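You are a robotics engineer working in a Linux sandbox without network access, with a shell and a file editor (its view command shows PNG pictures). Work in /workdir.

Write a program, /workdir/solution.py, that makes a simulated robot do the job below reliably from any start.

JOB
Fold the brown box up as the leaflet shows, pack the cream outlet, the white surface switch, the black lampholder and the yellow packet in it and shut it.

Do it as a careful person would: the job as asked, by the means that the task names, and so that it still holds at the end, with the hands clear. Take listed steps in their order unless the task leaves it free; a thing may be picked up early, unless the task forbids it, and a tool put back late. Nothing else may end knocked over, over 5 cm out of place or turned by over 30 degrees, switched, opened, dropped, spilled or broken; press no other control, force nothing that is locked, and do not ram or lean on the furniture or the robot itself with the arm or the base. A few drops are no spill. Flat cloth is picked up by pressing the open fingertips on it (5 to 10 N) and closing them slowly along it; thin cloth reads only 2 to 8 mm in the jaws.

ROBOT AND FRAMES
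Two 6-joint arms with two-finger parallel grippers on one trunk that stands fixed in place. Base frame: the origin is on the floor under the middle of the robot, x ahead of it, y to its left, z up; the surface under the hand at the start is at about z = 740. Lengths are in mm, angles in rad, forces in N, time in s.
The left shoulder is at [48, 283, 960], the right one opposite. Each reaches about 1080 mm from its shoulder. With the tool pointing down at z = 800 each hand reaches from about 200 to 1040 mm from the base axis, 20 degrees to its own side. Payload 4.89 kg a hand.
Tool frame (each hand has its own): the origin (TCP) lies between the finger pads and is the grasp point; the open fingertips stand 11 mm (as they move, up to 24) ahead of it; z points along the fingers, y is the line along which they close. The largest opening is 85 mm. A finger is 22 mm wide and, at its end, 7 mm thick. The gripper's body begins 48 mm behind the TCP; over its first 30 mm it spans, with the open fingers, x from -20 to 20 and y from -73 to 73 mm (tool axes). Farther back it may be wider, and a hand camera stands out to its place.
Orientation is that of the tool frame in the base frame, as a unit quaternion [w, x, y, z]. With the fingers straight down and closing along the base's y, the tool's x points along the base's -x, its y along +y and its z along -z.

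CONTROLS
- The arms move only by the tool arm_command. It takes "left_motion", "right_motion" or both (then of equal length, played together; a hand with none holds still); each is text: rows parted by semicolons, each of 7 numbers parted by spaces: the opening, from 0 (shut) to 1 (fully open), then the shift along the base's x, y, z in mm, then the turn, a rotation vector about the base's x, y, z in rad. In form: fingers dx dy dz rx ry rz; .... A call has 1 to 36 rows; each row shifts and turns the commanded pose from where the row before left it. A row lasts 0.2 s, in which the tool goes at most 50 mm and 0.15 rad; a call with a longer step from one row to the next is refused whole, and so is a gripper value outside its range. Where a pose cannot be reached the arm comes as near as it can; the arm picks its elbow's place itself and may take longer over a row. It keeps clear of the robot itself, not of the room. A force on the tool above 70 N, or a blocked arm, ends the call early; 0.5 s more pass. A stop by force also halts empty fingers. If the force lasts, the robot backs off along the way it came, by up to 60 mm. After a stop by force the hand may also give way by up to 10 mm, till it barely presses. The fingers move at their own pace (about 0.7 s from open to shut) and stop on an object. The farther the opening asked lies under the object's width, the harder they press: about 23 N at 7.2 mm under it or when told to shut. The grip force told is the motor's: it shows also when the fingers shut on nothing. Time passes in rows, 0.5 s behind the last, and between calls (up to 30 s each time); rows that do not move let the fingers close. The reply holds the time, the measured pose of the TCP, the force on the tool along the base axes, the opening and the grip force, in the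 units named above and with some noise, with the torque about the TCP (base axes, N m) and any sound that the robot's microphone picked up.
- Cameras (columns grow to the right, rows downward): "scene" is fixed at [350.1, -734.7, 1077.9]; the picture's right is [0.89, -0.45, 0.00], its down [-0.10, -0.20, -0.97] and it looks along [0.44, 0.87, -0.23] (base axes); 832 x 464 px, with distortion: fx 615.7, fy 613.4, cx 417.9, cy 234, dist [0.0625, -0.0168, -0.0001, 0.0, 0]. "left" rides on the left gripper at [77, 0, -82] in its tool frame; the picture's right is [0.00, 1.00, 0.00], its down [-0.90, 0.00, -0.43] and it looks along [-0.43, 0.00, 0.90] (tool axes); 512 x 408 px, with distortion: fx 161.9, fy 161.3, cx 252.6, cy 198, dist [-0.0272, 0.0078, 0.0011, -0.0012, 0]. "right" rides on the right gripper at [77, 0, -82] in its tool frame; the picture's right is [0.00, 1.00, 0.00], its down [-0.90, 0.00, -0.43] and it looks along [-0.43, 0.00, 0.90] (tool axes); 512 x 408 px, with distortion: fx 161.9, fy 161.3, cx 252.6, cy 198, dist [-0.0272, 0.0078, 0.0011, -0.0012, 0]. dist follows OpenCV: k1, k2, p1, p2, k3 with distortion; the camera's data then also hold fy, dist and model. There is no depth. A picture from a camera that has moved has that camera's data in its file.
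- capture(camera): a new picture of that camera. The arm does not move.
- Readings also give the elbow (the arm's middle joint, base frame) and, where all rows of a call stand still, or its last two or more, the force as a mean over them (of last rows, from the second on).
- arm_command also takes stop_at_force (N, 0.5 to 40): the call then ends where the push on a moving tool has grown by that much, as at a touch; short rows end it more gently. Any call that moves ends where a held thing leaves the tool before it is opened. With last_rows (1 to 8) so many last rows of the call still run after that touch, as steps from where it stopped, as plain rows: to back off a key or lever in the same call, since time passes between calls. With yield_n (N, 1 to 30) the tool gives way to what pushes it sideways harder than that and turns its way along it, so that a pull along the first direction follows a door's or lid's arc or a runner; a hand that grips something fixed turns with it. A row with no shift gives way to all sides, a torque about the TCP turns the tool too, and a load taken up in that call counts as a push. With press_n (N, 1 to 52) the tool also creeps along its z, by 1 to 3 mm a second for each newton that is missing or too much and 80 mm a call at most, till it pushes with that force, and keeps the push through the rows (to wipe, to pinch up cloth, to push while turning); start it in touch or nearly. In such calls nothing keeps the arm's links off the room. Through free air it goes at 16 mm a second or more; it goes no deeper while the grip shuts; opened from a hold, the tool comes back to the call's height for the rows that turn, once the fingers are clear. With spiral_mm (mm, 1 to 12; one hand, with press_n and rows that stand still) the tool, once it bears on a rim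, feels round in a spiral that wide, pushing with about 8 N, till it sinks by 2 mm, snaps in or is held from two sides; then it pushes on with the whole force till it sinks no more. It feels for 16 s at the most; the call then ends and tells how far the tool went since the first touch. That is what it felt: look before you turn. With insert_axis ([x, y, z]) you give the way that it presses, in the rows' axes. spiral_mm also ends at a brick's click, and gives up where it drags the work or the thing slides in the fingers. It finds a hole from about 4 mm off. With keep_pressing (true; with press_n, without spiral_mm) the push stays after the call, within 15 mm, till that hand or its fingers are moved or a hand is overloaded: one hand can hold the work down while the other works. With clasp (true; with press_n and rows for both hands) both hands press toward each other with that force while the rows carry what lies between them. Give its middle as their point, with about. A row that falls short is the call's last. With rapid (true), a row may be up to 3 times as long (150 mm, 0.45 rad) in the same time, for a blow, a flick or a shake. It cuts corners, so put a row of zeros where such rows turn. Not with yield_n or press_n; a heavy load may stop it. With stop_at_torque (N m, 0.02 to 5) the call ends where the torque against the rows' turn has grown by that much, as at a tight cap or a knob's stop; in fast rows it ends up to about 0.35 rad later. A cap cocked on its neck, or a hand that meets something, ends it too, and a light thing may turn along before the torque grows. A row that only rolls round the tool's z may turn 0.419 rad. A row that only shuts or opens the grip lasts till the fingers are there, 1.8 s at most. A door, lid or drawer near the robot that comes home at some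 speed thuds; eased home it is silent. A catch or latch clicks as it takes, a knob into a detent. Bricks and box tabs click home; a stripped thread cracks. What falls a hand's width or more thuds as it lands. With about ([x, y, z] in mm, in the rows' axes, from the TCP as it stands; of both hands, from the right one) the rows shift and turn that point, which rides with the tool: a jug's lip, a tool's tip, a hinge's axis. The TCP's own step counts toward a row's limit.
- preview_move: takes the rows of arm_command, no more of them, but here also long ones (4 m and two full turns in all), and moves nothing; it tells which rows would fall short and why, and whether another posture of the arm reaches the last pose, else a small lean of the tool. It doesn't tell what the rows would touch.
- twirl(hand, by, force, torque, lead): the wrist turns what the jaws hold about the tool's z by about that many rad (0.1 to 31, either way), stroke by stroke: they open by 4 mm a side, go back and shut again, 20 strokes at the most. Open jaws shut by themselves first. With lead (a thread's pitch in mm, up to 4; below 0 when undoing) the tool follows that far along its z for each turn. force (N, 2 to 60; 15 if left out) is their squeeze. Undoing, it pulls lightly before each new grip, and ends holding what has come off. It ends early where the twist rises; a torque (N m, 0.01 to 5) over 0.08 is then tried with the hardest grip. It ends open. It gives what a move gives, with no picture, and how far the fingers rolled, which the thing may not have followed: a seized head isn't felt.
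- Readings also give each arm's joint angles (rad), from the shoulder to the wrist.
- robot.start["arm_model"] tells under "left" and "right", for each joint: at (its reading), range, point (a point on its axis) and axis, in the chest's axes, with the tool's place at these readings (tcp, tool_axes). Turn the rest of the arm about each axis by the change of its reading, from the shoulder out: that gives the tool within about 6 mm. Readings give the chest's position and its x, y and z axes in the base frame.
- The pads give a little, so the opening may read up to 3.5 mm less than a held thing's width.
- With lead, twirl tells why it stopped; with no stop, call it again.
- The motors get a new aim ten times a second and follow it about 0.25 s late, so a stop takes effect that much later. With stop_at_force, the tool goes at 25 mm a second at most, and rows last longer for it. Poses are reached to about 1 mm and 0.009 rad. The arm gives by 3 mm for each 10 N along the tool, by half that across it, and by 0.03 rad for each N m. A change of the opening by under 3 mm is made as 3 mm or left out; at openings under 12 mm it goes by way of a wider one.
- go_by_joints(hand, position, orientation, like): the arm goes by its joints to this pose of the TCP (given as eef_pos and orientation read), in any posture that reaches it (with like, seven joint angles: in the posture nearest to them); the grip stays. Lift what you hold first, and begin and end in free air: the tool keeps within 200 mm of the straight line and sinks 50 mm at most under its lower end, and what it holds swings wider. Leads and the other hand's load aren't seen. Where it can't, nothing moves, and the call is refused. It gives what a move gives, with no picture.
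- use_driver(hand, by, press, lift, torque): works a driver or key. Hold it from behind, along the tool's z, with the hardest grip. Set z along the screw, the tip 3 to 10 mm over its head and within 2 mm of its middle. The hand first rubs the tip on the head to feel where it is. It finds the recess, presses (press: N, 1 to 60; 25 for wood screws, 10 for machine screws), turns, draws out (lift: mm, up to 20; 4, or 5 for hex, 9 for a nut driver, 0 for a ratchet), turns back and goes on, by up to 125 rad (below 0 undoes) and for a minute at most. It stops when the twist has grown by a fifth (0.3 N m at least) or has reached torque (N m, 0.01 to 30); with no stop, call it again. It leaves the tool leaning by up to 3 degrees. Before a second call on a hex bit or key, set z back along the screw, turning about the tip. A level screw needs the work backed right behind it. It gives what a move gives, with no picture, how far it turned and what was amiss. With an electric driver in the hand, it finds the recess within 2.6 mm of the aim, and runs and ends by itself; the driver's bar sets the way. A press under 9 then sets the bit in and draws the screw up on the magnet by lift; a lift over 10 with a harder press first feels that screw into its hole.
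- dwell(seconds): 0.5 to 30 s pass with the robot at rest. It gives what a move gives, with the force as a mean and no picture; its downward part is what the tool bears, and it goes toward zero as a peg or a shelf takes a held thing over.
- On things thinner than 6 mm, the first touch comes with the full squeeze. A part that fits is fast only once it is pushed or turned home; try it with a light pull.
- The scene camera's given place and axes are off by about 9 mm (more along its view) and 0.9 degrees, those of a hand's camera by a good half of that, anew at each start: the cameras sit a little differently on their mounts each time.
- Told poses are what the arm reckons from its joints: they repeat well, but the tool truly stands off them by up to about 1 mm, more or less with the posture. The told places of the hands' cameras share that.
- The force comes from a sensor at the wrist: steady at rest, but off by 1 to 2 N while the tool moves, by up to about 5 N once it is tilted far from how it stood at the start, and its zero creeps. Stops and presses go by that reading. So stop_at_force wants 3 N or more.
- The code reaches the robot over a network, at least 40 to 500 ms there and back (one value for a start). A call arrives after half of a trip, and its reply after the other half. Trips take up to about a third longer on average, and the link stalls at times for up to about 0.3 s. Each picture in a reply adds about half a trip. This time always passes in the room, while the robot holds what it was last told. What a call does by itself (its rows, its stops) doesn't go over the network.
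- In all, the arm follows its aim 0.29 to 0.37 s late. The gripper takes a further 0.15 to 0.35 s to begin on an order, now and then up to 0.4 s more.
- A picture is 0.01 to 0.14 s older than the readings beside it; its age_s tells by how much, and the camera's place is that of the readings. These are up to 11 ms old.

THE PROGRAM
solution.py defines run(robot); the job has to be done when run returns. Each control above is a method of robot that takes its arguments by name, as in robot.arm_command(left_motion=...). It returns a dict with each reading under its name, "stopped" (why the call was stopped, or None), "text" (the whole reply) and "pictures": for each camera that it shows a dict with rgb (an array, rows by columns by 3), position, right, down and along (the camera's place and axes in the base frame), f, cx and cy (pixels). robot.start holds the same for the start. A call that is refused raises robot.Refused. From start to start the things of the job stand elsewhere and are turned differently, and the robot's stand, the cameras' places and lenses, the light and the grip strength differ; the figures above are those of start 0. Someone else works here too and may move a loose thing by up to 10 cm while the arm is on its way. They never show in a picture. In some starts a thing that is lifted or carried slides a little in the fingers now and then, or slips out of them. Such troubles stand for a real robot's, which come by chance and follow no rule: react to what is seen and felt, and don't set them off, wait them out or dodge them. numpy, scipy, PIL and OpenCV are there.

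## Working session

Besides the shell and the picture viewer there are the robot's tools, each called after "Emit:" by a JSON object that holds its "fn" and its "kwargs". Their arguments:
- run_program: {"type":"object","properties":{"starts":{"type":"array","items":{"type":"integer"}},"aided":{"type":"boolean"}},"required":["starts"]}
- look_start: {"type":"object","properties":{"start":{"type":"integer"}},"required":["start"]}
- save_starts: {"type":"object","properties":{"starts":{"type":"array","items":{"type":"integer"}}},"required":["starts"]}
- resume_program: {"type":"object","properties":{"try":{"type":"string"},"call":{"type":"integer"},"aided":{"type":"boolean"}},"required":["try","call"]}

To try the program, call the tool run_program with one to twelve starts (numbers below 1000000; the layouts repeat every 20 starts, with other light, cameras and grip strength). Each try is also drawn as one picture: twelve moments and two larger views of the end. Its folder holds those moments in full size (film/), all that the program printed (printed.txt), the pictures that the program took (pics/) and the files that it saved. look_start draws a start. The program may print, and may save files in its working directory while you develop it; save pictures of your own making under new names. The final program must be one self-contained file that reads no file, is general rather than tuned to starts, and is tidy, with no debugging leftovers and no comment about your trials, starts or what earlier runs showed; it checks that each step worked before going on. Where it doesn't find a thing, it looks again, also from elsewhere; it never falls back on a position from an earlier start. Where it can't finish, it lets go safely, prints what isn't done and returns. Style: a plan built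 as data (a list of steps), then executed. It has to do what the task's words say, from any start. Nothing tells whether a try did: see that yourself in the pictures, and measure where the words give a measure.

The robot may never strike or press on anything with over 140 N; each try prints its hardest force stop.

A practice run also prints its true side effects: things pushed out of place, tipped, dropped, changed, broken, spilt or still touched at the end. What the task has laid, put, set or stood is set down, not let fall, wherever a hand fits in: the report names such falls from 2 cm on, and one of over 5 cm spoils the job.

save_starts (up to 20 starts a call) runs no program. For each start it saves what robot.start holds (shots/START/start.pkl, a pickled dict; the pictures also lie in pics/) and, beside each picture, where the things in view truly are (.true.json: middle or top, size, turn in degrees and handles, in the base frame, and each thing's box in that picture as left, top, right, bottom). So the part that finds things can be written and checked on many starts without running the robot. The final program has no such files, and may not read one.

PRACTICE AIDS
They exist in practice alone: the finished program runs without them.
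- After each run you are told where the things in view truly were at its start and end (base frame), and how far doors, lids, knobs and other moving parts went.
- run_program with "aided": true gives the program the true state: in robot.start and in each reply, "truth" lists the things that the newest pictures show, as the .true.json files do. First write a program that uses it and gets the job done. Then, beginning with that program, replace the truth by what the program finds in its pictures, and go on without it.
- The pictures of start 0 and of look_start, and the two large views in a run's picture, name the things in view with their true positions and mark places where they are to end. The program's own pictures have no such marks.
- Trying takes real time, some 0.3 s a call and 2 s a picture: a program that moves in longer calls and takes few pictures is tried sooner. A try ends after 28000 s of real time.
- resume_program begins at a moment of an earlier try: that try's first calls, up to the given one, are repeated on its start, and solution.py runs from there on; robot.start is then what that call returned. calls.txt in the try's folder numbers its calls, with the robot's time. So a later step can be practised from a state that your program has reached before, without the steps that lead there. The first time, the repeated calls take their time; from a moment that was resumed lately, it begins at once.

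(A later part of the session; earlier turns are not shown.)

```bash
cd /workdir && cat src/a_model.py src/c_items.py
```

```text
"""Fold the brown mailer box, pack four things in it and shut it.

One hand pins the card to the table while the other folds. The card springs back, so each crease
is bent past its mark and held. The hand cameras measure the box before and after every step.

Lengths are in mm, angles in degrees. The box frame lies on the table under the middle of the
box's bottom, with x toward the lid and y to the left.
"""
import re
from collections import namedtuple

import cv2
import numpy as np
from scipy.ndimage import distance_transform_edt, label, map_coordinates
from scipy.optimize import least_squares
from scipy.spatial.transform import Rotation

TABLE = 740.0
CARD = 2.7
BOARD, BOARD_TOP = np.array([95.0, 110.0]), 10.0
HANDS = ("left", "right")
SIDE = {"left": 1, "right": -1}
OTHER = {"left": "right", "right": "left"}


class Failed(Exception):
    """A step did not have its effect."""


def sin(angle):
    return np.sin(np.radians(angle))


def cos(angle):
    return np.cos(np.radians(angle))


def wrap(angle, period=360):
    return (angle + period / 2) % period - period / 2


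def turn(vector):
    return Rotation.from_rotvec(np.radians(vector)).as_matrix()


def lay(points, place):
    """Takes xy points from a frame at place = (x, y, heading) to the base frame; both broadcast."""
    points, place = np.asarray(points, float), np.asarray(place, float)
    c, s = cos(place[..., 2]), sin(place[..., 2])
    return np.stack([place[..., 0] + c * points[..., 0] - s * points[..., 1],
                     place[..., 1] + s * points[..., 0] + c * points[..., 1]], -1)


def grid(*axes):
    return np.stack(np.meshgrid(*axes, indexing="ij"), -1).reshape(-1, len(axes)).astype(float)


def at_height(xy, z):
    return np.concatenate([xy, np.broadcast_to(np.asarray(z, float), xy.shape[:-1])[..., None]], -1)


# ---------------------------------------------------------------------------------------- the box

Panel = namedtuple("Panel", "parent hinge out outline")


def both_halves(half):
    return half + [(x, -y) for x, y in reversed(half)]


def make_panels():
    """The flat blank: each panel's parent, the middle of its hinge, the way it extends, its outline."""
    panels = {
        "bottom": (None, (81.5, 0), (-1, 0), both_halves([(-81.7, 91.4), (81.5, 91.4)])),
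        "front wall": ("bottom", (-81.7, 0), (-1, 0), both_halves([(-131, 92), (-81.7, 92)])),
        "wall top": ("front wall", (-131, 0), (-1, 0), both_halves([(-137.5, 88.6), (-131, 89.5)])),
        "inner wall": ("wall top", (-137.5, 0), (-1, 0), both_halves(
            [(-184.2, 33), (-187.1, 35), (-187.1, 66), (-184.2, 68), (-184.3, 85.8), (-137.5, 88.6)])),
        "back wall": (None, (81.5, 0), (1, 0), both_halves([(81.5, 92), (130.7, 92)])),
        "lid": ("back wall", (130.7, 0), (1, 0), both_halves([(130.7, 87.5), (283.6, 87.5)])),
        "flap": ("lid", (283.6, 0), (1, 0), both_halves([(283.6, 82.4), (324.8, 70.6)])),
    }
    for hand, s in SIDE.items():
        for name, parent, hinge, out, outline in [
            ("side", "bottom", (0, 91.4), (0, 1), [(-79, 91.4), (-79, 140.2), (79, 140.2), (79, 91.4)]),
            ("front ear", hand + " side", (-78.3, 116), (-1, 0),
             [(-78.3, 94), (-137.8, 94), (-138.1, 128.5), (-117.6, 138.7), (-78.3, 138.3)]),
            ("back ear", hand + " side", (78.3, 116), (1, 0),
             [(78.3, 94), (78.3, 138.2), (114.8, 138.7), (134.9, 128.6), (135, 94)]),
            ("wing", "lid", (210, 87.5), (0, 1), [(137, 87.5), (140.7, 98.4), (151, 109.9), (168.5, 120.9),
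                                                 (182.8, 128), (261.7, 128), (277.6, 87.5)]),
        ]:
            panels[f"{hand} {name}"] = (parent, (hinge[0], s * hinge[1]), (out[0], s * out[1]),
                                        [(x, s * y) for x, y in outline][::s])
    return {name: Panel(p[0], *(np.array(v, float) for v in p[1:])) for name, p in panels.items()}


def edge_samples(outline):
    """Points along a clockwise outline, with their outward normals."""
    points, normals = [], []
    for a, b in zip(outline, np.roll(outline, -1, 0)):
        length = np.linalg.norm(b - a)
        for d in np.arange(4, length - 3.9, 4):
            points.append(a + (b - a) * d / length)
            normals.append(np.array([a[1] - b[1], b[0] - a[0]]) / length)
    return np.array(points), np.array(normals)


PANELS = make_panels()
EDGES = {name: edge_samples(panel.outline) for name, panel in PANELS.items()}
PLACE = ("x", "y", "heading")


def panel_frames(box):
    """For a box (a dict of its place and its hinge angles): each panel's rotation and shift."""
    frames = {None: (turn([0, 0, box["heading"]]), np.array([box["x"], box["y"], TABLE]))}
    for name, panel in PANELS.items():
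        rotation, shift = frames[panel.parent]
        fold = turn(np.array([panel.out[1], -panel.out[0], 0]) * box.get(name, 0))
        pivot = np.array([*panel.hinge, CARD / 2])
        frames[name] = (rotation @ fold, shift + rotation @ (pivot - fold @ pivot))
    return frames


def on_panel(frame, xy, z=CARD / 2):
    return at_height(xy, z) @ frame[0].T + frame[1]


def rim_points(box):
    """Points along the panels' edges, in the box frame."""
    frames = panel_frames({**box, "x": 0, "y": 0, "heading": 0})
    return np.vstack([on_panel(frames[name], points[::4]) for name, (points, _) in EDGES.items()])


def box_points(box):
    """Points on the card and points on the table round it, in the box frame."""
    frames = panel_frames({**box, "x": 0, "y": 0, "heading": 0})
    card = np.vstack([on_panel(frames[name], (points - 3 * normals)[::4])
                      for name, (points, normals) in EDGES.items()])
    ring = grid(np.arange(-220, 360, 16), np.arange(-176, 177, 16))
    hulls = [cv2.convexHull(on_panel(frames[name], panel.outline)[:, :2].astype(np.float32))
             for name, panel in PANELS.items()]
    gap = np.array([-max(cv2.pointPolygonTest(hull, tuple(p), True) for hull in hulls) for p in ring])
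    return card, at_height(ring[(gap > 8) & (gap < 28)], TABLE)


def place_of(box):
    return np.array([box[name] for name in PLACE], float)


# ------------------------------------------------------------------------------ the things to pack

# rings: half length, half width, height and roundness of the foot and the top of what the masks show.
# width: what the jaws read on it. squeeze: what they are told. grasp: the fingertips' height above
# its foot. slot: its place in the box. period: the turn after which it looks the same.
Item = namedtuple("Item", "name masks rings width squeeze grasp slot period", defaults=(180,))


def pale(view):
    tint = (view.red > 0.06) & (view.blue > -0.25)
    return [tint & (view.light - 4 * np.maximum(view.red - 0.19, 0) > level) for level in (-0.15, 0.05, 0.2)]


def yellow(view):
    hue = (view.blue + view.red < -0.1) & (view.light > -0.7)
    glare = (cv2.dilate(np.uint8(hue), np.ones((15, 15))) > 0) & (view.light > 0.3) & ~view.card
    return [hue, hue | glare]


def brass(view):
    """The black lampholder hardly shows on the dark board, but the contact in its middle does."""
    warm = (view.red - view.blue > 0.45) & (view.light > -0.9)
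    patches = label(warm | ~view.dark)[0]
    return [warm & (np.bincount(patches.ravel())[patches] < 250)]


ITEMS = [
    Item("cream outlet", pale, [(38, 28, 0, 0.4), (37, 27, 27, 0.4)], 56, 48, 14, (-24, 32)),
    Item("white surface switch", pale, [(31, 21, 0, 0.4), (30, 20, 23, 0.4)], 42, 34, 12, (-28, -40)),
    Item("black lampholder", brass, [(4, 4, 14, 1), (4, 4, 15, 1)], 35, 27, 14, (46, 30), 1),
    Item("yellow packet", yellow, [(28, 20, 0, 0.05), (28, 20, 22, 0.05)], 40, 37, 9, (40, -38)),
]
ROUND = np.column_stack([cos(np.arange(7.5, 360, 15)), sin(np.arange(7.5, 360, 15))])


def fit_item(view, item, outline, floor):
    """Lays the thing's shape into an outline in the picture, from which its shaded sides may be
    missing. Returns the misfit in mm and the place."""
    shape = np.array([at_height(np.sign(ROUND) * abs(ROUND) ** roundness * (a, b), TABLE + floor + z)
                      for a, b, z, roundness in item.rings])
    extent = (outline @ ROUND.T).max(0) + 0.3
    middle = view.back_project(outline.mean(0), shape[-1, 0, 2])[0]
    scale = np.linalg.norm(view.eye - (*middle, shape[-1, 0, 2])) / view.picture["f"]

    def misfit(x):
        foot, top = (view.project(at_height(lay(shape[..., :2], x), shape[..., 2])) @ ROUND.T).max(1)
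        return (np.clip(extent, top, np.maximum(foot, top)) - extent) * scale

    best = min((least_squares(misfit, [*middle, heading], max_nfev=12) for heading in range(5, item.period + 5, 60)),
               key=lambda result: result.cost)
    return np.sqrt(np.mean(best.fun ** 2)), best.x


def spot_item(view, item, near, within):
    """The pose, in the base frame, to grasp the thing in, or None if the view does not show it."""
    best, grasp = 2.2, None
    for mask in item.masks(view):
        mask = cv2.morphologyEx(np.uint8(mask), cv2.MORPH_OPEN, np.ones((3, 3)))
        for contour in cv2.findContours(mask, cv2.RETR_EXTERNAL, cv2.CHAIN_APPROX_NONE)[0]:
            outline = cv2.convexHull(contour)
            flat = view.back_project(outline, TABLE + 30)
            size = cv2.contourArea(np.float32(flat)) / (4 * np.prod(item.rings[1][:2]))
            if not 0.2 < size < 2.2 or np.linalg.norm(flat.mean(0) - near) > within + 30:
                continue
            around = view.project(at_height(flat.mean(0) + ROUND * (item.width / 2 + 24), TABLE + BOARD_TOP))
            floor = BOARD_TOP if view.read(view.dark, around).mean() > 0.35 else 0
            misfit, (x, y, heading) = fit_item(view, item, outline[:, 0].astype(float), floor)
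            if misfit < best and np.hypot(x - near[0], y - near[1]) < within:
                best, grasp = misfit, Pose(x, y, floor + item.grasp, wrap(heading, item.period), width=item.width + 16)
    return grasp
```

```bash
cd /workdir && cat src/g_job.py
```

```text
class Job:
    """Carries out the plan and keeps track of the box."""

    def __init__(self, robot):
        self.robot, self.arms = robot, Arms(robot)
        self.mounts = {hand: np.zeros(7) for hand in HANDS}
        self.box = self.board = self.room = None
        self.loaded = False

    def view(self, hand):
        return View(hand, self.robot.capture(camera=hand)["pictures"][hand], self.mounts[hand])

    def keep(self, box):
        self.box, self.arms.place = box, place_of(box)

    def survey(self):
        """Finds the blank, calibrates the hand cameras on it and maps what stands round it."""
        arms = self.arms
        arms.travel(**{hand: arms.at(hand, z=HIGH) for hand in HANDS})
        for y in (30, 130, -70):
            views = []
            for x in (720, 470):
                arms.travel(**{hand: Pose(x, y + 200 * s, HIGH, width=OPEN) for hand, s in SIDE.items()})
                views += map(self.view, HANDS)
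            box = search_box(views[::2], {}, [(600, 200, heading) for heading in (0, 90, 180, 270)], 240, 45)
            middle, close = lay((40, 0), place_of(box)), []
            for hand, s in SIDE.items():
                away = middle - ARM_BASE[hand]
                x, y = ARM_BASE[hand] + away * min(1, 850 / np.linalg.norm(away))
                arms.go(OTHER[hand], Pose(470, middle[1] - s * 350, HIGH, width=OPEN))
                for roll, z in ((0, 240), (-90, 160), (90, 160), (0, 100)):
                    arms.go(hand, Pose(x + 20 * cos(roll), y + 20 * sin(roll), z, roll, width=OPEN))
                    close.append(self.view(hand))
                arms.go(hand, Pose(470, middle[1] + s * 350, HIGH, width=OPEN))
            box, _, count = fit_box(views + close, box, {"x": 20, "y": 20, "heading": 5}, (14, 9, 4, 2, 2), True)
            if count > 1500:
                self.keep(box)
                self.board = find_board(views[1::2])[1]
                self.room = Room(views + close, box, self.board)
                return
            for mount in self.mounts.values():
                mount[:] = 0
        raise Failed("the blank is not to be seen")

    def locate(self, views, box, hinges=()):
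        """Measures the place of a box that is thought to be as given, and searches for it if it is
        not there. The named hinges may have any angle and are measured too."""
        spread = {name: 15 if name in hinges else 4 for name in box} | {"x": 8, "y": 8, "heading": 3}
        for lost in (False, True):
            found = box = search_box(views, box, [place_of(box)], 120, 40) if lost else box
            if hinges:
                found = best_angles(views, box, hinges)
                rough = fit_box(views, found, spread, (9, 4))[0]
                found = best_angles(views, box | {name: rough[name] for name in PLACE}, hinges)
            found, error, count = fit_box(views, found, spread)
            if count > 40 and conflict(views, found) < 0.02 and max(error[name] for name in PLACE) < 2:
                return box | {name: found[name] for name in box if name in (*PLACE, *hinges, "back wall", "lid")}
        raise Failed("the box is not to be seen")

    def follow_box(self):
        """Looks whether the box is still in its place. Returns True if it has been moved."""
        box = self.locate([self.view(hand) for hand in HANDS], self.box)
        moved = effort(place_of(box), self.arms.place) > 8
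        if moved:
            self.keep(box)
        return moved

    def slide(self, goal):
        """Slides the box under two fingertips. They can only turn it while it moves, so they stir."""
        arms, start = self.arms, self.arms.place
        arms.go("left", Pose(0, 0, TRAVEL, width=OPEN), Pose(0, 0, 65, width=OPEN))
        arms.touch("left", Pose(0, 0, 12, width=OPEN), 8, 5)
        shift, swing = lay(goal[:2] - start[:2], (0, 0, -start[2])), goal[2] - start[2]
        rounds = np.ceil(max(abs(swing) - np.linalg.norm(shift) / 10, 0) / 5)
        way = []
        for t in np.linspace(0, 1, 2 + 10 * int(rounds)):
            radius = 9 * min(1, 3 * rounds * t, 3 * rounds * (1 - t))
            x, y = 1.08 * t * shift + lay((radius, 0), (0, 0, 360 * rounds * t))
            way.append(Pose(x, y, CARD - 4, 1.08 * t * swing, width=OPEN))
        arms.push("left", way[0], step=3, still=1)
        arms.push("left", *way[1:], step=10, swing=1.2, still=1)
        arms.go("left", arms.at("left", z=TRAVEL))
        self.keep(self.box | dict(zip(PLACE, goal)))
        arms.go("left", Pose(40, 0, 170, width=OPEN))
        self.keep(self.locate([self.view("left")], self.box))

    def make_room(self, steps):
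        """Slides the box to where the next steps have room, unless the first one has room as it is."""
        arms, room = self.arms, self.room
        if self.loaded or room.step_margin(steps[0], self.box, arms.place) > -1:
            return
        goal, served = room.station(steps, self.box)
        arms.go("right", arms.from_base(Pose(min(goal[0], self.box["x"]), min(goal[1], self.box["y"]) - 280, 230)))
        for _ in range(10):
            self.slide(room.next_place(self.box, goal))
            shapes = shapes_before(served, self.box)
            margin = min(room.step_margin(step, box, arms.place) for step, box in zip(served, shapes))
            if margin > 3 or effort(arms.place, goal) < 6:
                return
        if room.step_margin(steps[0], self.box, arms.place) < -10:
            raise Failed("the box does not slide to where there is room")

    def withdraw(self, hand, lookout):
        """Lifts a hand and takes it, on its own side, to where it sees the box."""
        arms, s = self.arms, SIDE[hand]
        arms.let_go(hand)
        up = arms.at(hand, z=max(arms.at(hand).z, TRAVEL))
        arms.go(hand, up, up._replace(y=s * max(s * up.y, s * lookout.y)), lookout)

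    def pin(self, step, force=35):
        """Pins the box with one hand, brings the working hand above its work and measures the box.
        The working arm reaches out last, for it would meet the other's wrist while that is up."""
        arms, hand, other, pin = self.arms, step.hand, OTHER[step.hand], step.hold[0]
        ready = step.work[0]._replace(z=max(TRAVEL, arms.at(hand).z))
        aside = ready._replace(y=SIDE[hand] * max(130, abs(ready.y)))
        arms.travel(**{hand: aside._replace(x=pin.x), other: pin._replace(y=SIDE[other] * 120, z=TRAVEL)})
        arms.go(other, pin._replace(z=TRAVEL), pin._replace(z=pin.z + 62))
        arms.press(other, pin, force, keep_pressing=True)
        arms.go(hand, aside, ready)
        before, on_lid = arms.place, pin.x > 131
        tipped = {"bottom": self.box.get("back wall", 0), "back wall": 0, "lid": 0} if on_lid else {}
        box = self.locate([self.view(hand) for hand in HANDS], self.box | tipped)
        self.keep(self.box | {name: box[name] for name in PLACE} if on_lid else box)
        if effort(before, arms.place) > 15:
            raise Failed("the box has been moved")

    def reach_for(self, hand, item):
        """Finds a thing and brings the open hand over it, till it is seen to lie where the hand
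        came for. Returns the pose to grasp it in."""
        arms = self.arms
        for x, y in [*(self.board[:2] + [(30, 0), (30, 110), (-70, 60), (-70, -60), (30, -110)]), arms.place[:2]]:
            arms.go(hand, arms.at(hand, z=150), arms.from_base(Pose(x, y, 150, width=OPEN)))
            seen = spot_item(self.view(hand), item, (x, y), 260)
            for _ in range(4):
                if seen is None:
                    break
                aimed = seen
                arms.go(hand, *[arms.from_base(aimed._replace(z=z, width=OPEN)) for z in (arms.at(hand).z, HOVER)])
                seen = spot_item(self.view(hand), item, aimed[:2], 130)
                if seen and np.hypot(seen.x - aimed.x, seen.y - aimed.y) < 10:
                    return arms.from_base(seen._replace(roll=aimed.roll + wrap(seen.roll - aimed.roll, item.period)))
        raise Failed(f"the {item.name} is not to be seen")

    def is_packed(self, hand, item):
        arms = self.arms
        arms.go(hand, arms.at(hand, z=max(HOVER, arms.at(hand).z)), Pose(*item.slot, HOVER, width=OPEN))
        self.follow_box()
        return spot_item(self.view(hand), item, lay(item.slot, arms.place), 15) is not None

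    def inspect(self, step):
        """Looks at the box and tells whether the step has had its effect."""
        if step.item:
            return self.is_packed(step.hand, step.item)
        for hand in (step.hand, OTHER[step.hand]):
            self.withdraw(hand, lookouts(hand, *step.look)[0])
        views = [self.view(hand) for hand in HANDS]
        self.arms.travel(**{hand: lookouts(hand, *step.look)[1] for hand in HANDS})
        views += map(self.view, HANDS)
        seen = self.locate(views, folded(self.box, step), step.folds)
        done = all(fold.least <= seen[name] <= fold.most for name, fold in step.folds.items())
        self.keep(seen | step.sets if done else self.box | {name: seen[name] for name in (*PLACE, *step.folds)})
        return done

    def perform(self, steps):
        """Does the first of the steps, again if need be, until it is seen to be done."""
        step = steps[0]
        for _ in range(5):
            self.make_room(steps)
            self.loaded |= step.item is not None
            try:
                step.action(self, step)
            except Failed as trouble:
                print(f"{step.name}: {trouble}")
            if self.inspect(step):
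                return
        raise Failed("it does not work")

    def clear_hands(self):
        for hand in HANDS:
            self.arms.let_go(hand)
            self.arms.go(hand, self.arms.at(hand, z=250))


def run(robot):
    job, steps = Job(robot), list(PLAN)
    try:
        job.survey()
        while steps:
            job.perform(steps)
            print("done:", steps.pop(0).name)
    except (Failed, robot.Refused) as trouble:
        print(f"stopped: {trouble}\nnot done: " + ", ".join(step.name for step in steps))
    job.clear_hands()
```

```bash
cd /workdir && cat src/b_vision.py src/d_arms.py
```

```text
# ----------------------------------------------------------------------------------------- seeing

class View:
    """A hand camera's picture. Colours are taken relative to the green table top, which cancels
    the light and the camera's cast. mount is that camera's correction: shift, turn and zoom."""

    def __init__(self, hand, picture, mount):
        self.hand, self.picture, self.mount = hand, picture, mount
        self.eye = np.array(picture["position"], float)
        self.axes = np.array([picture["right"], picture["down"], picture["along"]], float).T
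        self.size = picture["rgb"].shape[:2]
        rgb = cv2.GaussianBlur(picture["rgb"].astype(np.float32), (0, 0), 0.7) + 4
        rgb /= self.table_colour(rgb)
        self.light = np.log(rgb[..., 1])
        self.red = np.log(rgb[..., 0]) - self.light
        self.blue = np.log(rgb[..., 2]) - self.light
        self.warm = rgb @ np.float32([0.7, 0.4, -1.1])
        self.table = (self.red < 0.05) & (abs(self.blue + 0.02) < 0.09) & (self.light > -1.0)
        self.card = (self.red > 0.19) & (self.red < 0.5) & (self.blue < -0.09) & (self.blue > -1.15 * self.red)
        self.bare = self.table | (self.blue > 0.05) & (self.light > -0.7)
        self.dark = (self.light < 0) & ~self.table & ~self.card
        self.cover = np.where(self.card, 1.0, -1.0 * (self.table | (self.light > -0.3)))

    @staticmethod
    def table_colour(rgb):
        log = np.log(rgb[::2, ::2].reshape(-1, 3))
        log = log[log[:, 1] > np.log(55)]
        green = log[:, 1] - 0.75 * log[:, 0] - 0.25 * log[:, 2]
        return np.exp(np.median(log[green > np.percentile(green, 97) - 0.05], 0))

    def camera(self, mount):
        mount = self.mount if mount is None else mount
        focus = np.array([self.picture["f"], self.picture["fy"]]) * (1 + mount[6] / 100)
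        return self.eye + self.axes @ mount[:3], self.axes @ turn(mount[3:6]), focus

    def project(self, points, mount=None):
        eye, axes, focus = self.camera(mount)
        local = (points - eye) @ axes
        x, y = (np.clip(local[..., i] / np.maximum(local[..., 2], 5), -8, 8) for i in (0, 1))
        k1, k2, p1, p2, k3 = self.picture["dist"]
        r2 = np.minimum(x * x + y * y, 4.5)
        k = 1 + r2 * (k1 + r2 * (k2 + r2 * k3))
        bent = np.stack([x * k + 2 * p1 * x * y + p2 * (r2 + 2 * x * x),
                         y * k + 2 * p2 * x * y + p1 * (r2 + 2 * y * y)], -1)
        return bent * focus + (self.picture["cx"], self.picture["cy"])

    def back_project(self, pixels, z):
        eye, axes, focus = self.camera(None)
        matrix = np.array([[focus[0], 0, self.picture["cx"]], [0, focus[1], self.picture["cy"]], [0, 0, 1]])
        rays = cv2.undistortPoints(np.array(pixels, float).reshape(-1, 1, 2), matrix,
                                   np.array(self.picture["dist"], float))[:, 0]
        rays = at_height(rays, 1) @ axes.T
        return eye[:2] + rays[:, :2] * (z - eye[2]) / np.minimum(rays[:, 2:], -0.05)

    @staticmethod
    def read(image, pixels, order=0):
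        return map_coordinates(image.astype(np.float32), [pixels[..., 1], pixels[..., 0]], order=order)

    def silhouette(self, box):
        mask = np.zeros(self.size, np.uint8)
        frames = panel_frames(box)
        for name, panel in PANELS.items():
            corners = panel.outline
            ends = np.roll(corners, -1, 0)
            outline = np.linspace(corners, ends, 8, endpoint=False, axis=1).reshape(-1, 2)
            for z in (0, CARD / 2, CARD):
                pixels = self.project(on_panel(frames[name], outline, z))
                cv2.fillPoly(mask, [np.round(pixels * 8).astype(np.int32)], 1, shift=3)
        return mask

    def find_edges(self, box, reach):
        """Where the box's outline shows against table or floor, within reach pixels of where it is due."""
        frames, mask = panel_frames(box), self.silhouette(box)
        steps = np.arange(-reach - 4, reach + 4.1, 0.5)
        found = []
        for name, (points, normals) in EDGES.items():
            low, high, ahead, along = (self.project(on_panel(frames[name], xy, z)) for xy, z in [
                (points, 0), (points, CARD), (points + normals, 0), (points + normals[:, ::-1] * (1, -1), 0)])
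            across = (along - low)[:, ::-1] * (1, -1)
            scale = np.linalg.norm(across, axis=1) + 1e-9
            across /= scale[:, None]
            facing = np.sum((ahead - low) * across, 1)
            across *= np.sign(facing)[:, None]
            upper = np.sum((high - low) * across, 1) > 0
            due = np.where(upper[:, None], high, low)
            line = due[:, None] + across[:, None] * steps[:, None]
            good = (abs(facing) > 0.12 * scale) & (scale > 0.2)
            good &= (self.read(mask, due + 2.5 * across) + self.read(mask, due + 5 * across)) == 0
            good &= np.all((line[:, [0, -1]] > 1) & (line[:, [0, -1]] < np.array(self.size[::-1]) - 2), (1, 2))
            warm, card, bare = self.read(self.warm, line, 1), self.read(self.card, line), self.read(self.bare, line)
            for i in np.flatnonzero(good):
                fall = (warm[i, 5:-11] - warm[i, 11:-5]) * card[i, 3:-13] * bare[i, 15:-1]
                k = 8 + np.argmax(fall / (1 + 0.03 * abs(steps[8:-8])))
                if fall[k - 8] > 0.07:
                    slope = np.maximum(warm[i, k - 5:k + 4] - warm[i, k - 3:k + 6], 0) ** 2
                    edge = due[i] + across[i] * (slope @ steps[k - 4:k + 5] / slope.sum())
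                    found.append((name, [*points[i], CARD * upper[i], *edge, *across[i]]))
        return {name: np.array([row for n, row in found if n == name]) for name in {n for n, _ in found}}


def fit_box(views, box, spread, reaches=(9, 4, 2), calibrate=False):
    """Fits the entries of box named in spread (each with its expected error) to the outlines in the
    views, and with calibrate the cameras' mounts too. Returns the box, each entry's remaining error
    and the number of outline points that agree."""
    names = list(spread)
    mounts = {view.hand: view.mount for view in views} if calibrate else {}
    start = np.concatenate([[box.get(name, 0) for name in names], [0], *mounts.values()])
    prior = np.concatenate([list(spread.values()), [0.3], *[[8, 8, 12, 1, 1, 1, 0.5]] * len(mounts)])

    def unpack(x):
        return {**box, **dict(zip(names, x))}, dict(zip(mounts, x[len(names) + 1:].reshape(-1, 7)))

    def misfit(x):
        trial, trial_mounts = unpack(x)
        frames = panel_frames(trial)
        errors = [(x - start) / prior * 0.6]
        for view, seen, rows in edges:
            points = np.vstack([on_panel(frames[name], r[:, :2], r[:, 2]) for name, r in seen.items()])
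            pixels = view.project(points, trial_mounts.get(view.hand))
            off = np.sum((rows[:, 3:5] - pixels) * rows[:, 5:], 1) - x[len(names)]
            errors.append(np.sign(off) * soft * np.sqrt(np.log1p((off / soft) ** 2)))
        return np.concatenate(errors)

    x = start
    for reach in reaches:
        edges = [(view, view.find_edges(unpack(x)[0], reach)) for view in views]
        edges = [(view, seen, np.vstack(list(seen.values()))) for view, seen in edges if seen]
        soft = reach / 3
        result = least_squares(misfit, x, x_scale=prior, max_nfev=15)
        x = result.x
        for hand, mount in unpack(x)[1].items():
            mounts[hand][:] = mount
    error = np.sqrt(np.diag(np.linalg.inv(result.jac.T @ result.jac + np.diag(1e-3 / prior ** 2))))
    return unpack(x)[0], dict(zip(names, error)), int(np.sum(abs(result.fun[len(x):]) < 0.75))


def search(views, pattern, colour, start, shift, swing):
    """The place, within shift and swing of start, where colour(view) is high at the pattern's first
    points and low at its second. Returns the match (2 is perfect) and the place."""
    best = np.array(start, float)
    for step, blur in ((20, 4), (7, 2), (3, 1)):
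        shifts, swings = (np.arange(-np.ceil(r / s), np.ceil(r / s) + 1) * s
                          for r, s in ((shift, step), (swing, step / 2.5)))
        places = best + grid(shifts, shifts, swings)
        score = np.zeros(len(places))
        for view in views:
            image = cv2.GaussianBlur(colour(view).astype(np.float32), (0, 0), blur)
            for points, sign in zip(pattern, (1, -1)):
                points = points[::step // 7 + 1]
                pixels = view.project(at_height(lay(points[:, :2], places[:, None]), points[:, 2]))
                score += sign * view.read(image, pixels).mean(1)
        best, shift, swing = places[np.argmax(score)], step, step / 2.5
    return score.max() / len(views), best


def search_box(views, box, starts, shift, swing):
    pattern = box_points(box)
    found = [search(views, pattern, lambda view: view.cover, start, shift, swing) for start in starts]
    x, y, heading = max(found, key=lambda match: match[0])[1]
    return {**box, "x": x, "y": y, "heading": wrap(heading)}


def best_angles(views, box, names):
    """The box with the named hinges set so that its silhouette holds most card and least else.
    Between shapes that look alike, the one nearest to the given box wins."""
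    def merit(shape):
        cover = sum(view.cover[view.silhouette(shape) > 0].sum() for view in views)
        return cover - 2 * sum(abs(shape[name] - box[name]) for name in names)

    choices = [[box[name], *range(0, 101, 10 * len(names))] for name in names]
    return max(({**box, **dict(zip(names, angles))} for angles in grid(*choices)), key=merit)


def conflict(views, box):
    """The share of the box's silhouette that shows bare table."""
    masks = [cv2.erode(view.silhouette(box), np.ones((3, 3), np.uint8)) > 0 for view in views]
    table, card = (sum(getattr(view, name)[mask].sum() for view, mask in zip(views, masks))
                   for name in ("table", "card"))
    return (table + 1) / (table + card + 1)


def find_board(views):
    """The place of the dark board that the things lie on."""
    points = grid(np.arange(-110, 111, 10), np.arange(-125, 126, 10))
    beyond = np.max(abs(points) - BOARD, 1)
    pattern = [at_height(points[(beyond > low) & (beyond < high)], TABLE + BOARD_TOP)
               for low, high in ((-20, -2), (2, 20))]
    return search(views, pattern, lambda view: 1.0 * view.dark - view.table - view.card,
                  (600, -130, 0), 260, 90)


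# ----------------------------------------------------------------------------------------- moving

# The point between the fingertips, z above the table. With roll 0 the jaws close along y and the
# camera is on the -x side; lean is the angle by which the wrist stands off toward x and y.
Pose = namedtuple("Pose", "x y z roll lean_x lean_y width", defaults=(0, 0, 0, 0))

DOWN = np.diag([-1.0, 1.0, -1.0])
ARM_BASE = {hand: np.array([60.0, 420.0 * s]) for hand, s in SIDE.items()}
WRIST = 266.0
OPEN = 85.0
HOVER, TRAVEL, HIGH = 80.0, 130.0, 334.0


def tool_axes(pose):
    return turn([-pose.lean_y, pose.lean_x, 0]) @ turn([0, 0, pose.roll]) @ DOWN


def tip_ahead(width):
    return np.interp(width, [0, 13, 26, 42, 51, 68, 85], [24, 24.3, 23.8, 22.2, 20.7, 16.8, 10.9])


def tcp(pose):
    return np.array([pose.x, pose.y, TABLE + pose.z]) - tool_axes(pose)[:, 2] * tip_ahead(pose.width)


def wrist_reach(z):
    """How far from its arm's base a wrist can be at this height above the table."""
    return np.hypot(np.sqrt(780 ** 2 - (TABLE + z - 960) ** 2) + 100, 127) - 8


def shifted(pose, place):
    x, y = lay(pose[:2], place)
    lean_x, lean_y = lay(pose[4:6], (0, 0, place[2]))
    return Pose(x, y, pose.z, pose.roll + place[2], lean_x, lean_y, pose.width)


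class Arms:
    """Moves the hands through poses that are given in the frame at self.place."""

    def __init__(self, robot):
        self.robot, self.reading, self.place = robot, robot.start, np.zeros(3)
        self.aim = {hand: Pose(0, 0, 0, width=OPEN) for hand in HANDS}
        self.sync(*HANDS)

    def measured(self, hand):
        aim = self.aim[hand]
        axes = Rotation.from_quat(np.roll(self.reading[hand + "_orientation"], -1)).as_matrix()
        slant = np.linalg.norm(axes[:2, 2]) + 1e-9
        lean = -axes[:2, 2] / slant * np.degrees(np.arctan2(slant, -axes[2, 2]))
        upright = turn([lean[1], -lean[0], 0]) @ axes @ DOWN
        roll = aim.roll + wrap(np.degrees(np.arctan2(upright[1, 0], upright[0, 0])) - aim.roll)
        tip = self.reading[hand + "_eef_pos"] + axes[:, 2] * tip_ahead(aim.width) - (0, 0, TABLE)
        return Pose(*tip, roll, *lean, aim.width)

    def sync(self, *hands):
        self.aim.update({hand: self.measured(hand) for hand in hands})

    def from_base(self, pose):
        return shifted(pose, (*lay(-self.place[:2], (0, 0, -self.place[2])), -self.place[2]))

    def at(self, hand, **changes):
        return self.from_base(self.measured(hand))._replace(**changes)

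    def force(self, hand):
        return turn([0, 0, -self.place[2]]) @ self.reading[hand + "_ft_force"]

    def in_base(self, hand, pose):
        """The pose in the base frame, leaning toward the arm's base if it is out of reach upright."""
        pose = shifted(pose, self.place)
        wrist = pose[:3] - tool_axes(pose)[:, 2] * WRIST
        back = ARM_BASE[hand] - wrist[:2]
        excess = np.clip(np.linalg.norm(back) - wrist_reach(wrist[2]), 0, 150)
        lean = pose[4:6] + back / np.linalg.norm(back) * np.degrees(np.arcsin(excess / WRIST))
        return pose._replace(lean_x=lean[0], lean_y=lean[1])

    def fill_in(self, hands, goals, step, swing):
        """The poses, one for each hand and row, on straight lines from the present aims through the goals."""
        way = [[self.aim[hand] for hand in hands]]
        for goal in goals:
            start = [a._replace(width=b.width) for a, b in zip(way[-1], goal)]
            count = max(max(np.linalg.norm(tcp(b) - tcp(a)) / step, np.linalg.norm(np.subtract(b, a)[3:6]) / swing)
                        for a, b in zip(start, goal))
            line = np.linspace(start, goal, int(count) + 2)[int(start == way[-1]):]
            way += [[Pose(*pose) for pose in poses] for poses in line]
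        return way[1:]

    def row(self, hand, pose):
        before, self.aim[hand] = self.aim[hand], pose
        twist = Rotation.from_matrix(tool_axes(pose) @ tool_axes(before).T).as_rotvec()
        return " ".join(f"{v:.5f}" for v in [pose.width / OPEN, *(tcp(pose) - tcp(before)), *twist])

    def move(self, paths, step, swing=7.5, still=0, carrying=False, **options):
        """Runs each hand's list of poses, step mm and swing degrees a row, and then still rows of rest.
        Returns whether a touch that was asked for ended it."""
        goals = [[self.in_base(hand, pose) for hand, pose in zip(paths, poses)] for poses in zip(*paths.values())]
        way = self.fill_in(paths, goals + goals[-1:] * still, step, swing)
        while way:
            part, way = way[:36], way[36:]
            motion = {hand + "_motion": ";".join(self.row(hand, poses[i]) for poses in part)
                      for i, hand in enumerate(paths)}
            self.reading = self.robot.arm_command(**motion, **options)
            stop = self.reading["stopped"]
            if stop or "press_n" in options:
                self.sync(*paths)
            if stop and "as was asked" in stop:
                return True
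            if stop and (carrying or "left the tool" not in stop):
                raise Failed(stop)
            if stop:
                row = int(re.search(r"row (\d+)", stop)[1])
                way = self.fill_in(paths, part[min(row, len(part) - 1):] + way, step, swing)
        return False

    def is_at(self, hand, goal, tolerance):
        now, goal = self.measured(hand), self.in_base(hand, goal)
        return np.max(np.abs(np.subtract(now, goal))) < tolerance

    def travel(self, step=44, **goals):
        """Takes one hand or both through free air, each to one pose."""
        for tolerance in (1.5, 3, 3):
            if all(self.is_at(hand, goal, tolerance) for hand, goal in goals.items()):
                return
            self.sync(*goals)
            self.move({hand: [goal] for hand, goal in goals.items()}, step, still=1)
        if not all(self.is_at(hand, goal, 6) for hand, goal in goals.items()):
            raise Failed("a hand does not get to its place")

    def go(self, hand, *poses, step=44):
        for pose in poses:
            self.travel(step, **{hand: pose})

    def push(self, hand, *poses, step=8, **options):
        """Follows the poses whatever the card does."""
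        return self.move({hand: poses}, step, **options)

    def touch(self, hand, pose, force=4, step=2):
        """Goes toward the pose until the hand meets something. Returns whether it did."""
        return self.push(hand, pose, step=step, stop_at_force=force)

    def grip(self, hand, width):
        self.sync(hand)
        self.push(hand, self.at(hand, width=width), step=20, still=5)
        return self.reading[hand + "_grip_width"]

    def let_go(self, hand):
        """Opens the jaws if they are shut on something."""
        width = self.reading[hand + "_grip_width"]
        if self.aim[hand].width < min(width - 1.2, 25):
            self.grip(hand, min(width + 14, OPEN))

    def press(self, hand, pose, force, **options):
        """Comes down on a surface at the pose and bears on it."""
        self.sync(hand)
        if self.touch(hand, pose._replace(z=pose.z + 10), 8, 5):
            raise Failed("the hand meets something above its place")
        if not self.touch(hand, pose._replace(z=pose.z - 7), 5):
            raise Failed("the hand finds nothing to press on")
        self.push(hand, self.at(hand), still=5, press_n=force, insert_axis=[0, 0, -1], **options)

    def wait(self, seconds):
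        self.reading = self.robot.dwell(seconds=seconds)
```

```bash
cd /workdir && cat src/e_room.py && cat dev/hook.py dev/build.sh dev/xb.sh dev/step.sh
```

```text
# ------------------------------------------------------------------------------------ making room

class Room:
    """What stands round the box. All that the views do not show as bare table counts as tall, and
    so does all behind it; only the board with its things is low."""

    CELL, CORNER, SHAPE = 4, np.array([100, -500]), (280, 350)

    def __init__(self, views, box, board):
        cells = grid(*map(np.arange, self.SHAPE)) * self.CELL + self.CORNER
        free = np.zeros(len(cells), bool)
        for view in views:
            blank = cv2.dilate(view.silhouette(box), np.ones((5, 5), np.uint8))
            bare = cv2.blur(np.float32(view.table | (blank > 0)), (3, 3))
            free |= view.read(bare, view.project(at_height(cells, TABLE))) > 0.6
        free = cv2.morphologyEx(np.uint8(free).reshape(self.SHAPE), cv2.MORPH_CLOSE, np.ones((3, 3))) > 0
        middle = int((box["y"] - self.CORNER[1]) / self.CELL)
        first = np.argmax(free[:, middle - 50:middle + 50].mean(1) > 0.7)
        self.edge = self.CORNER[0] + first * self.CELL - 25
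        free[:first + 3] = True
        beyond = np.max(abs(lay(cells - board[:2], (0, 0, -board[2]))) - BOARD, 1).reshape(self.SHAPE)
        tall = np.maximum.accumulate(~free & (beyond > 14), 0)
        self.gaps = {name: (distance_transform_edt(~taken) - distance_transform_edt(taken)) * self.CELL
                     for name, taken in (("tall", tall), ("any", tall | (beyond < 0)))}

    def gap(self, kind, points, places):
        cells = (lay(points, places) - self.CORNER) / self.CELL
        return map_coordinates(self.gaps[kind], cells.reshape(-1, 2).T, order=1, mode="nearest").reshape(cells.shape[:-1])

    def card_margin(self, box, places):
        """By how much the box, at each of the places, is clear of things and of the table's edge."""
        rim, places = rim_points(box), places[..., None, :]
        clear = self.gap("any", rim[:, :2], places) - np.where(rim[:, 2] > TABLE + 65, 45, 6)
        corners = lay(PANELS["bottom"].outline, places)[..., 0]
        return np.minimum(clear.min(-1), corners.min(-1) - self.edge - 6)

    def hand_margin(self, hand, pose, places):
        """By how much the hand, at a pose in the box frame, is clear of things and within its reach."""
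        def point(*offset):
            return pose[:3] + tool_axes(pose) @ offset

        margins = [self.gap("tall", point(77, 0, -106)[:2], places) - 35]
        for s in (1, -1):
            finger = point(0, s * (pose.width / 2 + 3), 0)
            margins.append(self.gap("tall", point(0, s * 30, -90)[:2], places) - 42)
            margins.append(self.gap("any" if finger[2] < 50 else "tall", finger[:2], places) - 17)
        if pose.z <= 0:
            margins.append(abs(lay(pose[:2], places)[..., 0] - self.edge) - 22)
        wrist = point(0, 0, -WRIST)
        xy = lay(wrist[:2], places)
        away = {name: np.linalg.norm(xy - base, axis=-1) for name, base in ARM_BASE.items()}
        spare = wrist_reach(wrist[2]) + (35 if pose.z < TRAVEL else 90) - away[hand]
        return np.min([*margins, away["left"] - 290, away["right"] - 290, xy[..., 0] - 210, spare], 0)

    def step_margin(self, step, box, places):
        hands = [self.hand_margin(hand, pose, places)
                 for hand, poses in ((step.hand, step.work), (OTHER[step.hand], step.hold))
                 for pose in [*poses, *lookouts(hand, *step.look)]]
        return np.min([*hands, self.card_margin(box, places), 3 * (32 - abs(places[..., 2]))], 0)

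    def station(self, steps, box):
        """Where to lay the box so that as many of the next steps as can be have room.
        Returns that place and the steps that it serves."""
        places = grid(self.edge + np.arange(90, 340, 8), box["y"] + np.arange(-160, 161, 8),
                      np.arange(-25, 26, 5))
        margins = np.minimum.accumulate([self.step_margin(step, shape, places)
                                         for step, shape in zip(steps, shapes_before(steps, box))], 0)
        served = np.maximum(np.sum(margins > 8, 0), 1)
        spare = np.minimum(margins[served - 1, np.arange(len(places))], 25)
        best = np.argmax(15 * served + np.where(spare > 8, 2, 20) * (spare - 8) - effort(place_of(box), places) / 12)
        return places[best], steps[:served[best]]

    def next_place(self, box, goal):
        """Where to slide the box next, on a short way to the goal along which it meets nothing."""
        start = place_of(box)
        vias = start + grid(np.arange(-120, 121, 30), np.arange(-180, 181, 30),
                            np.linspace(0, goal[2] - start[2], 5))
        vias = np.vstack([goal, vias[effort(start, vias) > 25]])
        share = np.linspace(0, 1, 9)[:, None, None]
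        margins = self.card_margin(box, np.vstack([start + share * (vias - start), vias + share * (goal - vias)]))
        clear = np.minimum(margins.min(0), min(margins[0, 0] - 2, margins[-1, 0] - 2, 15))
        via = vias[np.argmax(20 * clear - effort(start, vias) - effort(vias, goal))]
        return start + (via - start) * min(1, 170 / max(effort(start, via), 1))


def effort(start, goal):
    return np.linalg.norm((goal - start)[..., :2], axis=-1) + 3 * abs(goal - start)[..., 2]


def lookouts(hand, x, y):
    """Where a hand waits and looks from, above its own side of the box, and where it takes a second look."""
    return Pose(x, y * SIDE[hand], TRAVEL), Pose(x - 65, (y - 40) * SIDE[hand], TRAVEL)


def folded(box, step):
    return box | {name: fold.angle for name, fold in step.folds.items()} | step.sets


def shapes_before(steps, box):
    for step in steps:
        yield box
        box = folded(box, step)


# ======================= development only =======================
import pickle, time
np.set_printoptions(precision=1, suppress=True, linewidth=200)
SH={'front wall':'F','wall top':'T','inner wall':'I','left side':'Ls','right side':'Rs','left front ear':'Lf','right front ear':'Rf','left back ear':'Lb','right back ear':'Rb','back wall':'B','lid':'lid','left wing':'Lw','right wing':'Rw','flap':'fl','bottom':'tip'}
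TN={k:'brown box '+k.replace(' wing',' lid wing').replace('flap','lid flap') for k in SH}
class Spy:
    def __init__(s,r): s.r=r; s.start=r.start; s.Refused=r.Refused; s.n=DEV.get('call',0); s.T={}; s.fresh={}; s.log=open('trace.txt','w'); s.job=None; s.la={}; s.note(r.start); s.t=0
    def note(s,r):
        s.fresh={t['name']:t for t in r.get('truth',[])}; s.T.update(s.fresh)
    def angles(s): return {k:s.fresh[n]['now'] for k,n in TN.items() if 'now' in s.fresh.get(n,{})}
    def place(s):
        T=s.fresh
        if 'brown box' not in T: return None
        t=T['brown box']; a=t['yaw']+90; A=[a]; C=[]
        for n,k in (('front wall',1),('back wall',-1)):
            if 'brown box '+n in T: x=T['brown box '+n]['axis']; A.append(a+wrap(np.degrees(np.arctan2(-k*x[0],k*x[1]))-a))
        a=np.mean([x for x in A if abs(x-a)<2])
        if 'brown box back wall' in T and t['tilt']>1: return np.array([*(np.array(T['brown box back wall']['pivot'][:2])-lay((81.5,0),(0,0,a))),wrap(a)])
        C=[t['centre'][:2]]+[np.array(T['brown box '+n]['pivot'][:2])-lay(p,(0,0,a)) for n,p in {'front wall':(-81.7,0),'back wall':(81.5,0),'left side':(0,91.4),'right side':(0,-91.4)}.items() if 'brown box '+n in T]
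        return np.array([*np.mean(C,0),wrap(a)])
    def say(s,*a): print(*a); print(*a,file=s.log,flush=True)
    def quiet(s,*a): print(*a,file=s.log,flush=True)
    def __getattr__(s,name):
        def call(**kw):
            r=getattr(s.r,name)(**kw); s.n+=1; s.note(r)
            if name!='capture':
                s.t=r['time_s']; A=s.job.arms; old=A.reading; A.reading=r; o=f"{s.n} {s.t:.0f}s "+' '.join(k for k in kw if 'motion' not in k)
                for h in HANDS:
                    if h+'_motion' in kw or name=='dwell':
                        p=A.at(h); f=np.array(r[h+'_ft_force'],float); f[:2]=lay(f[:2],(0,0,-A.place[2]))
                        o+=f" {h[0]}({p.x:.0f},{p.y:.0f},{p.z:.1f} r{p.roll:.0f} l{p.lean_x:.0f},{p.lean_y:.0f} w{r[h+'_grip_width']:.0f}) f{np.round(f).astype(int).tolist()}".replace(', ',',')
                A.reading=old
                o+=' '+' '.join(f'{SH[k]}{v:.0f}' for k,v in s.angles().items() if abs(v)>1.5 and abs(v-s.la.get(k,0))>1.5); s.la={**s.la,**{k:v for k,v in s.angles().items() if abs(v-s.la.get(k,0))>1.5}}
                print(o,'STOP' if r['stopped'] else '',file=s.log,flush=True)
                for l in r['text'].split('\n'):
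                    if not l.startswith(('stops so','time_s','left_','right_','chest','left joints','right joints','stopped')): (s.quiet if 'click' in l else s.say)(f'  {s.n}>',l[:190])
            return r
        return call
LOOKS=[]
_locate=Job.locate
def locate(self,views,box,hinges=()):
    S=self.robot; rec=dict(n=S.n,views=[(v.hand,v.picture,v.mount.copy()) for v in views],box=dict(box),hinges=list(hinges),place=S.place(),angles=S.angles()); LOOKS.append(rec)
    pickle.dump(rec,open(f'look{S.n:04d}.pkl','wb')); t=time.time()
    b=_locate(self,views,box,hinges); p=S.place(); A=S.angles()
    o=f"  {S.n} at {place_of(b)} moved {place_of(b)-place_of(box)}"+(f" err {place_of(b)-p}" if p is not None else '')+' '+' '.join(f"{SH[k]}{b[k]:.0f}"+(f"/{A[k]:.0f}" if k in A else '') for k in b if k in SH and (k in hinges or abs(b[k]-A.get(k,b[k]))>5))+f' c{conflict(views,b):.3f} {time.time()-t:.0f}s'
    print(o,file=S.log,flush=True)
    return b
Job.locate=locate
def _note(self,tag):
    S=self.robot; S.capture(camera='scene'); print('  note',tag,' '.join(f'{SH[k]}{v:.0f}' for k,v in S.angles().items() if k in ('back wall','lid','flap')),file=S.log,flush=True)
Job.note=_note
_spot=spot_item
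def spot_item(view,item,near,within):
    S=SPY[0]; r=_spot(view,item,near,within); t=S.T.get(item.name)
    pickle.dump(dict(view=(view.hand,view.picture,view.mount.copy()),item=item.name,near=np.array(near),within=within,truth={i.name:S.T.get(i.name) for i in ITEMS}),open(f'spot{S.n:04d}_{len(SPY)}.pkl','wb')); SPY.append(0)
    o=f'  {S.n} spot {item.name[:5]} '+('none' if r is None else f'{np.array(r[:4])}')
    if r and t: o+=f" err {np.array([r.x-t['centre'][0],r.y-t['centre'][1],wrap(r.roll-t['yaw']-90,item.period)])}"
    print(o,file=S.log,flush=True); return r
SPY=[]
_perform=Job.perform
def perform(self,steps):
    S=self.robot; i=len(PLAN)-len(steps); self.arms.wait(0.5)
    pickle.dump({k:(v.__dict__ if k=='room' else v) for k,v in self.__dict__.items() if k not in('robot','arms')}|{'aim':{h:tuple(p) for h,p in self.arms.aim.items()}},open(f'state{i}.pkl','wb'))
    S.quiet(f"[{i}] call {S.n} {S.t:.0f}s margin {self.room.step_margin(steps[0],self.box,self.arms.place):.0f}")
    if i>=DEV.get('until',99): raise Failed('dev end')
    _perform(self,steps)
Job.perform=perform
_survey=Job.survey
def survey(self):
    self.robot.job=self
    if 'state' in DEV:
        d=pickle.load(open(DEV['state'],'rb')); room=Room.__new__(Room); room.__dict__.update(d.pop('room')); aim=d.pop('aim')
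        self.__dict__.update(d,room=room); self.arms.aim={h:Pose(*p) for h,p in aim.items()}; self.keep(self.box); self.arms.sync(*HANDS)
        if self.robot.start.get('truth') is not None: self.robot.capture(camera='scene')
    else:
        _survey(self); p=self.robot.place(); print('survey',self.arms.place,'err',None if p is None else self.arms.place-p,'edge',self.room.edge,'board',self.board)
Job.survey=survey
import builtins
def print(*a,**k):
    if 'file' in k: return builtins.print(*a,**k)
    if SPY and ':' in str(a[0]): builtins.print('##',*a,file=SPY[0].log,flush=True)
    if not str(a[0]).startswith(('done:','stopped: dev')) or 'shut the lid' in a: builtins.print(*a)
_run=run
def run(robot):
    global PLAN
    FULL=PLAN
    class Part(list):
        def __iter__(s): return iter(FULL[DEV.get('first',0):])
    PLAN=Part(FULL); SPY.append(Spy(robot)); _run(SPY[0])
#!/bin/bash
# build.sh            -> final program
# build.sh dev [until] -> with hooks;  build.sh res TRY STEP [until] -> resume (prints the call number)
cd /workdir
cat src/*.py > solution.py
if [ "$1" = dev ]; then echo "DEV=dict(until=${2:-99},first=${3:-0})" >> solution.py; cat dev/hook.py >> solution.py; fi
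if [ "$1" = res ]; then d=$(ls -d runs/$2*); c=$(grep "^\[$3\] call" $d/trace.txt | awk '{print $3}'); echo "resume $d call $c"
  echo "DEV=dict(first=$3,until=${4:-99},call=$c,state='/workdir/$d/state$3.pkl')" >> solution.py; cat dev/hook.py >> solution.py; fi
python -c "exec(open('solution.py').read())"
#!/bin/bash
# xb.sh TRY STEP CALL FILE : experiment FILE (defines exp(job, step)) from call CALL of TRY, with the job state of STEP
cd /workdir; d=$(ls -d runs/$1*)
cat src/*.py > solution.py
echo "DEV=dict(first=$2,call=$3,state='/workdir/$d/state$2.pkl')" >> solution.py; cat dev/hook.py >> solution.py
cat >> solution.py <<EOT
def run(robot):
    S=Spy(robot); SPY.append(S); job=Job(S); job.survey()
    for h in HANDS: job.arms.aim[h]=job.arms.aim[h]._replace(width=float(np.clip(robot.start[h+'_grip_width'],0,85)) if robot.start[h+'_grip_width']>2 else 0)
    job.arms.sync(*HANDS); job.robot.capture(camera='scene'); p=S.place()
    if p is not None: job.keep(job.box|dict(zip(PLACE,p)))
    print('place',job.arms.place)
    try: exp(job,PLAN[$2])
    except Failed as e: print('failed',e)
EOT
cat $4 >> solution.py
python -c "exec(open('solution.py').read())"; echo resume $d call $3
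#!/bin/bash
# step.sh DIR STEP : trace of one step
awk -v s="[$2]" '$1==s{p=1;print;next} /^\[/{p=0} p' $1/trace.txt | sed 's/stop_at_force/saf/; s/press_n insert_axis/pn/; s/keep_pressing//; s/-0,/0,/g; s/,-0 /,0 /; s/ l0,0//; s/  */ /g'
```

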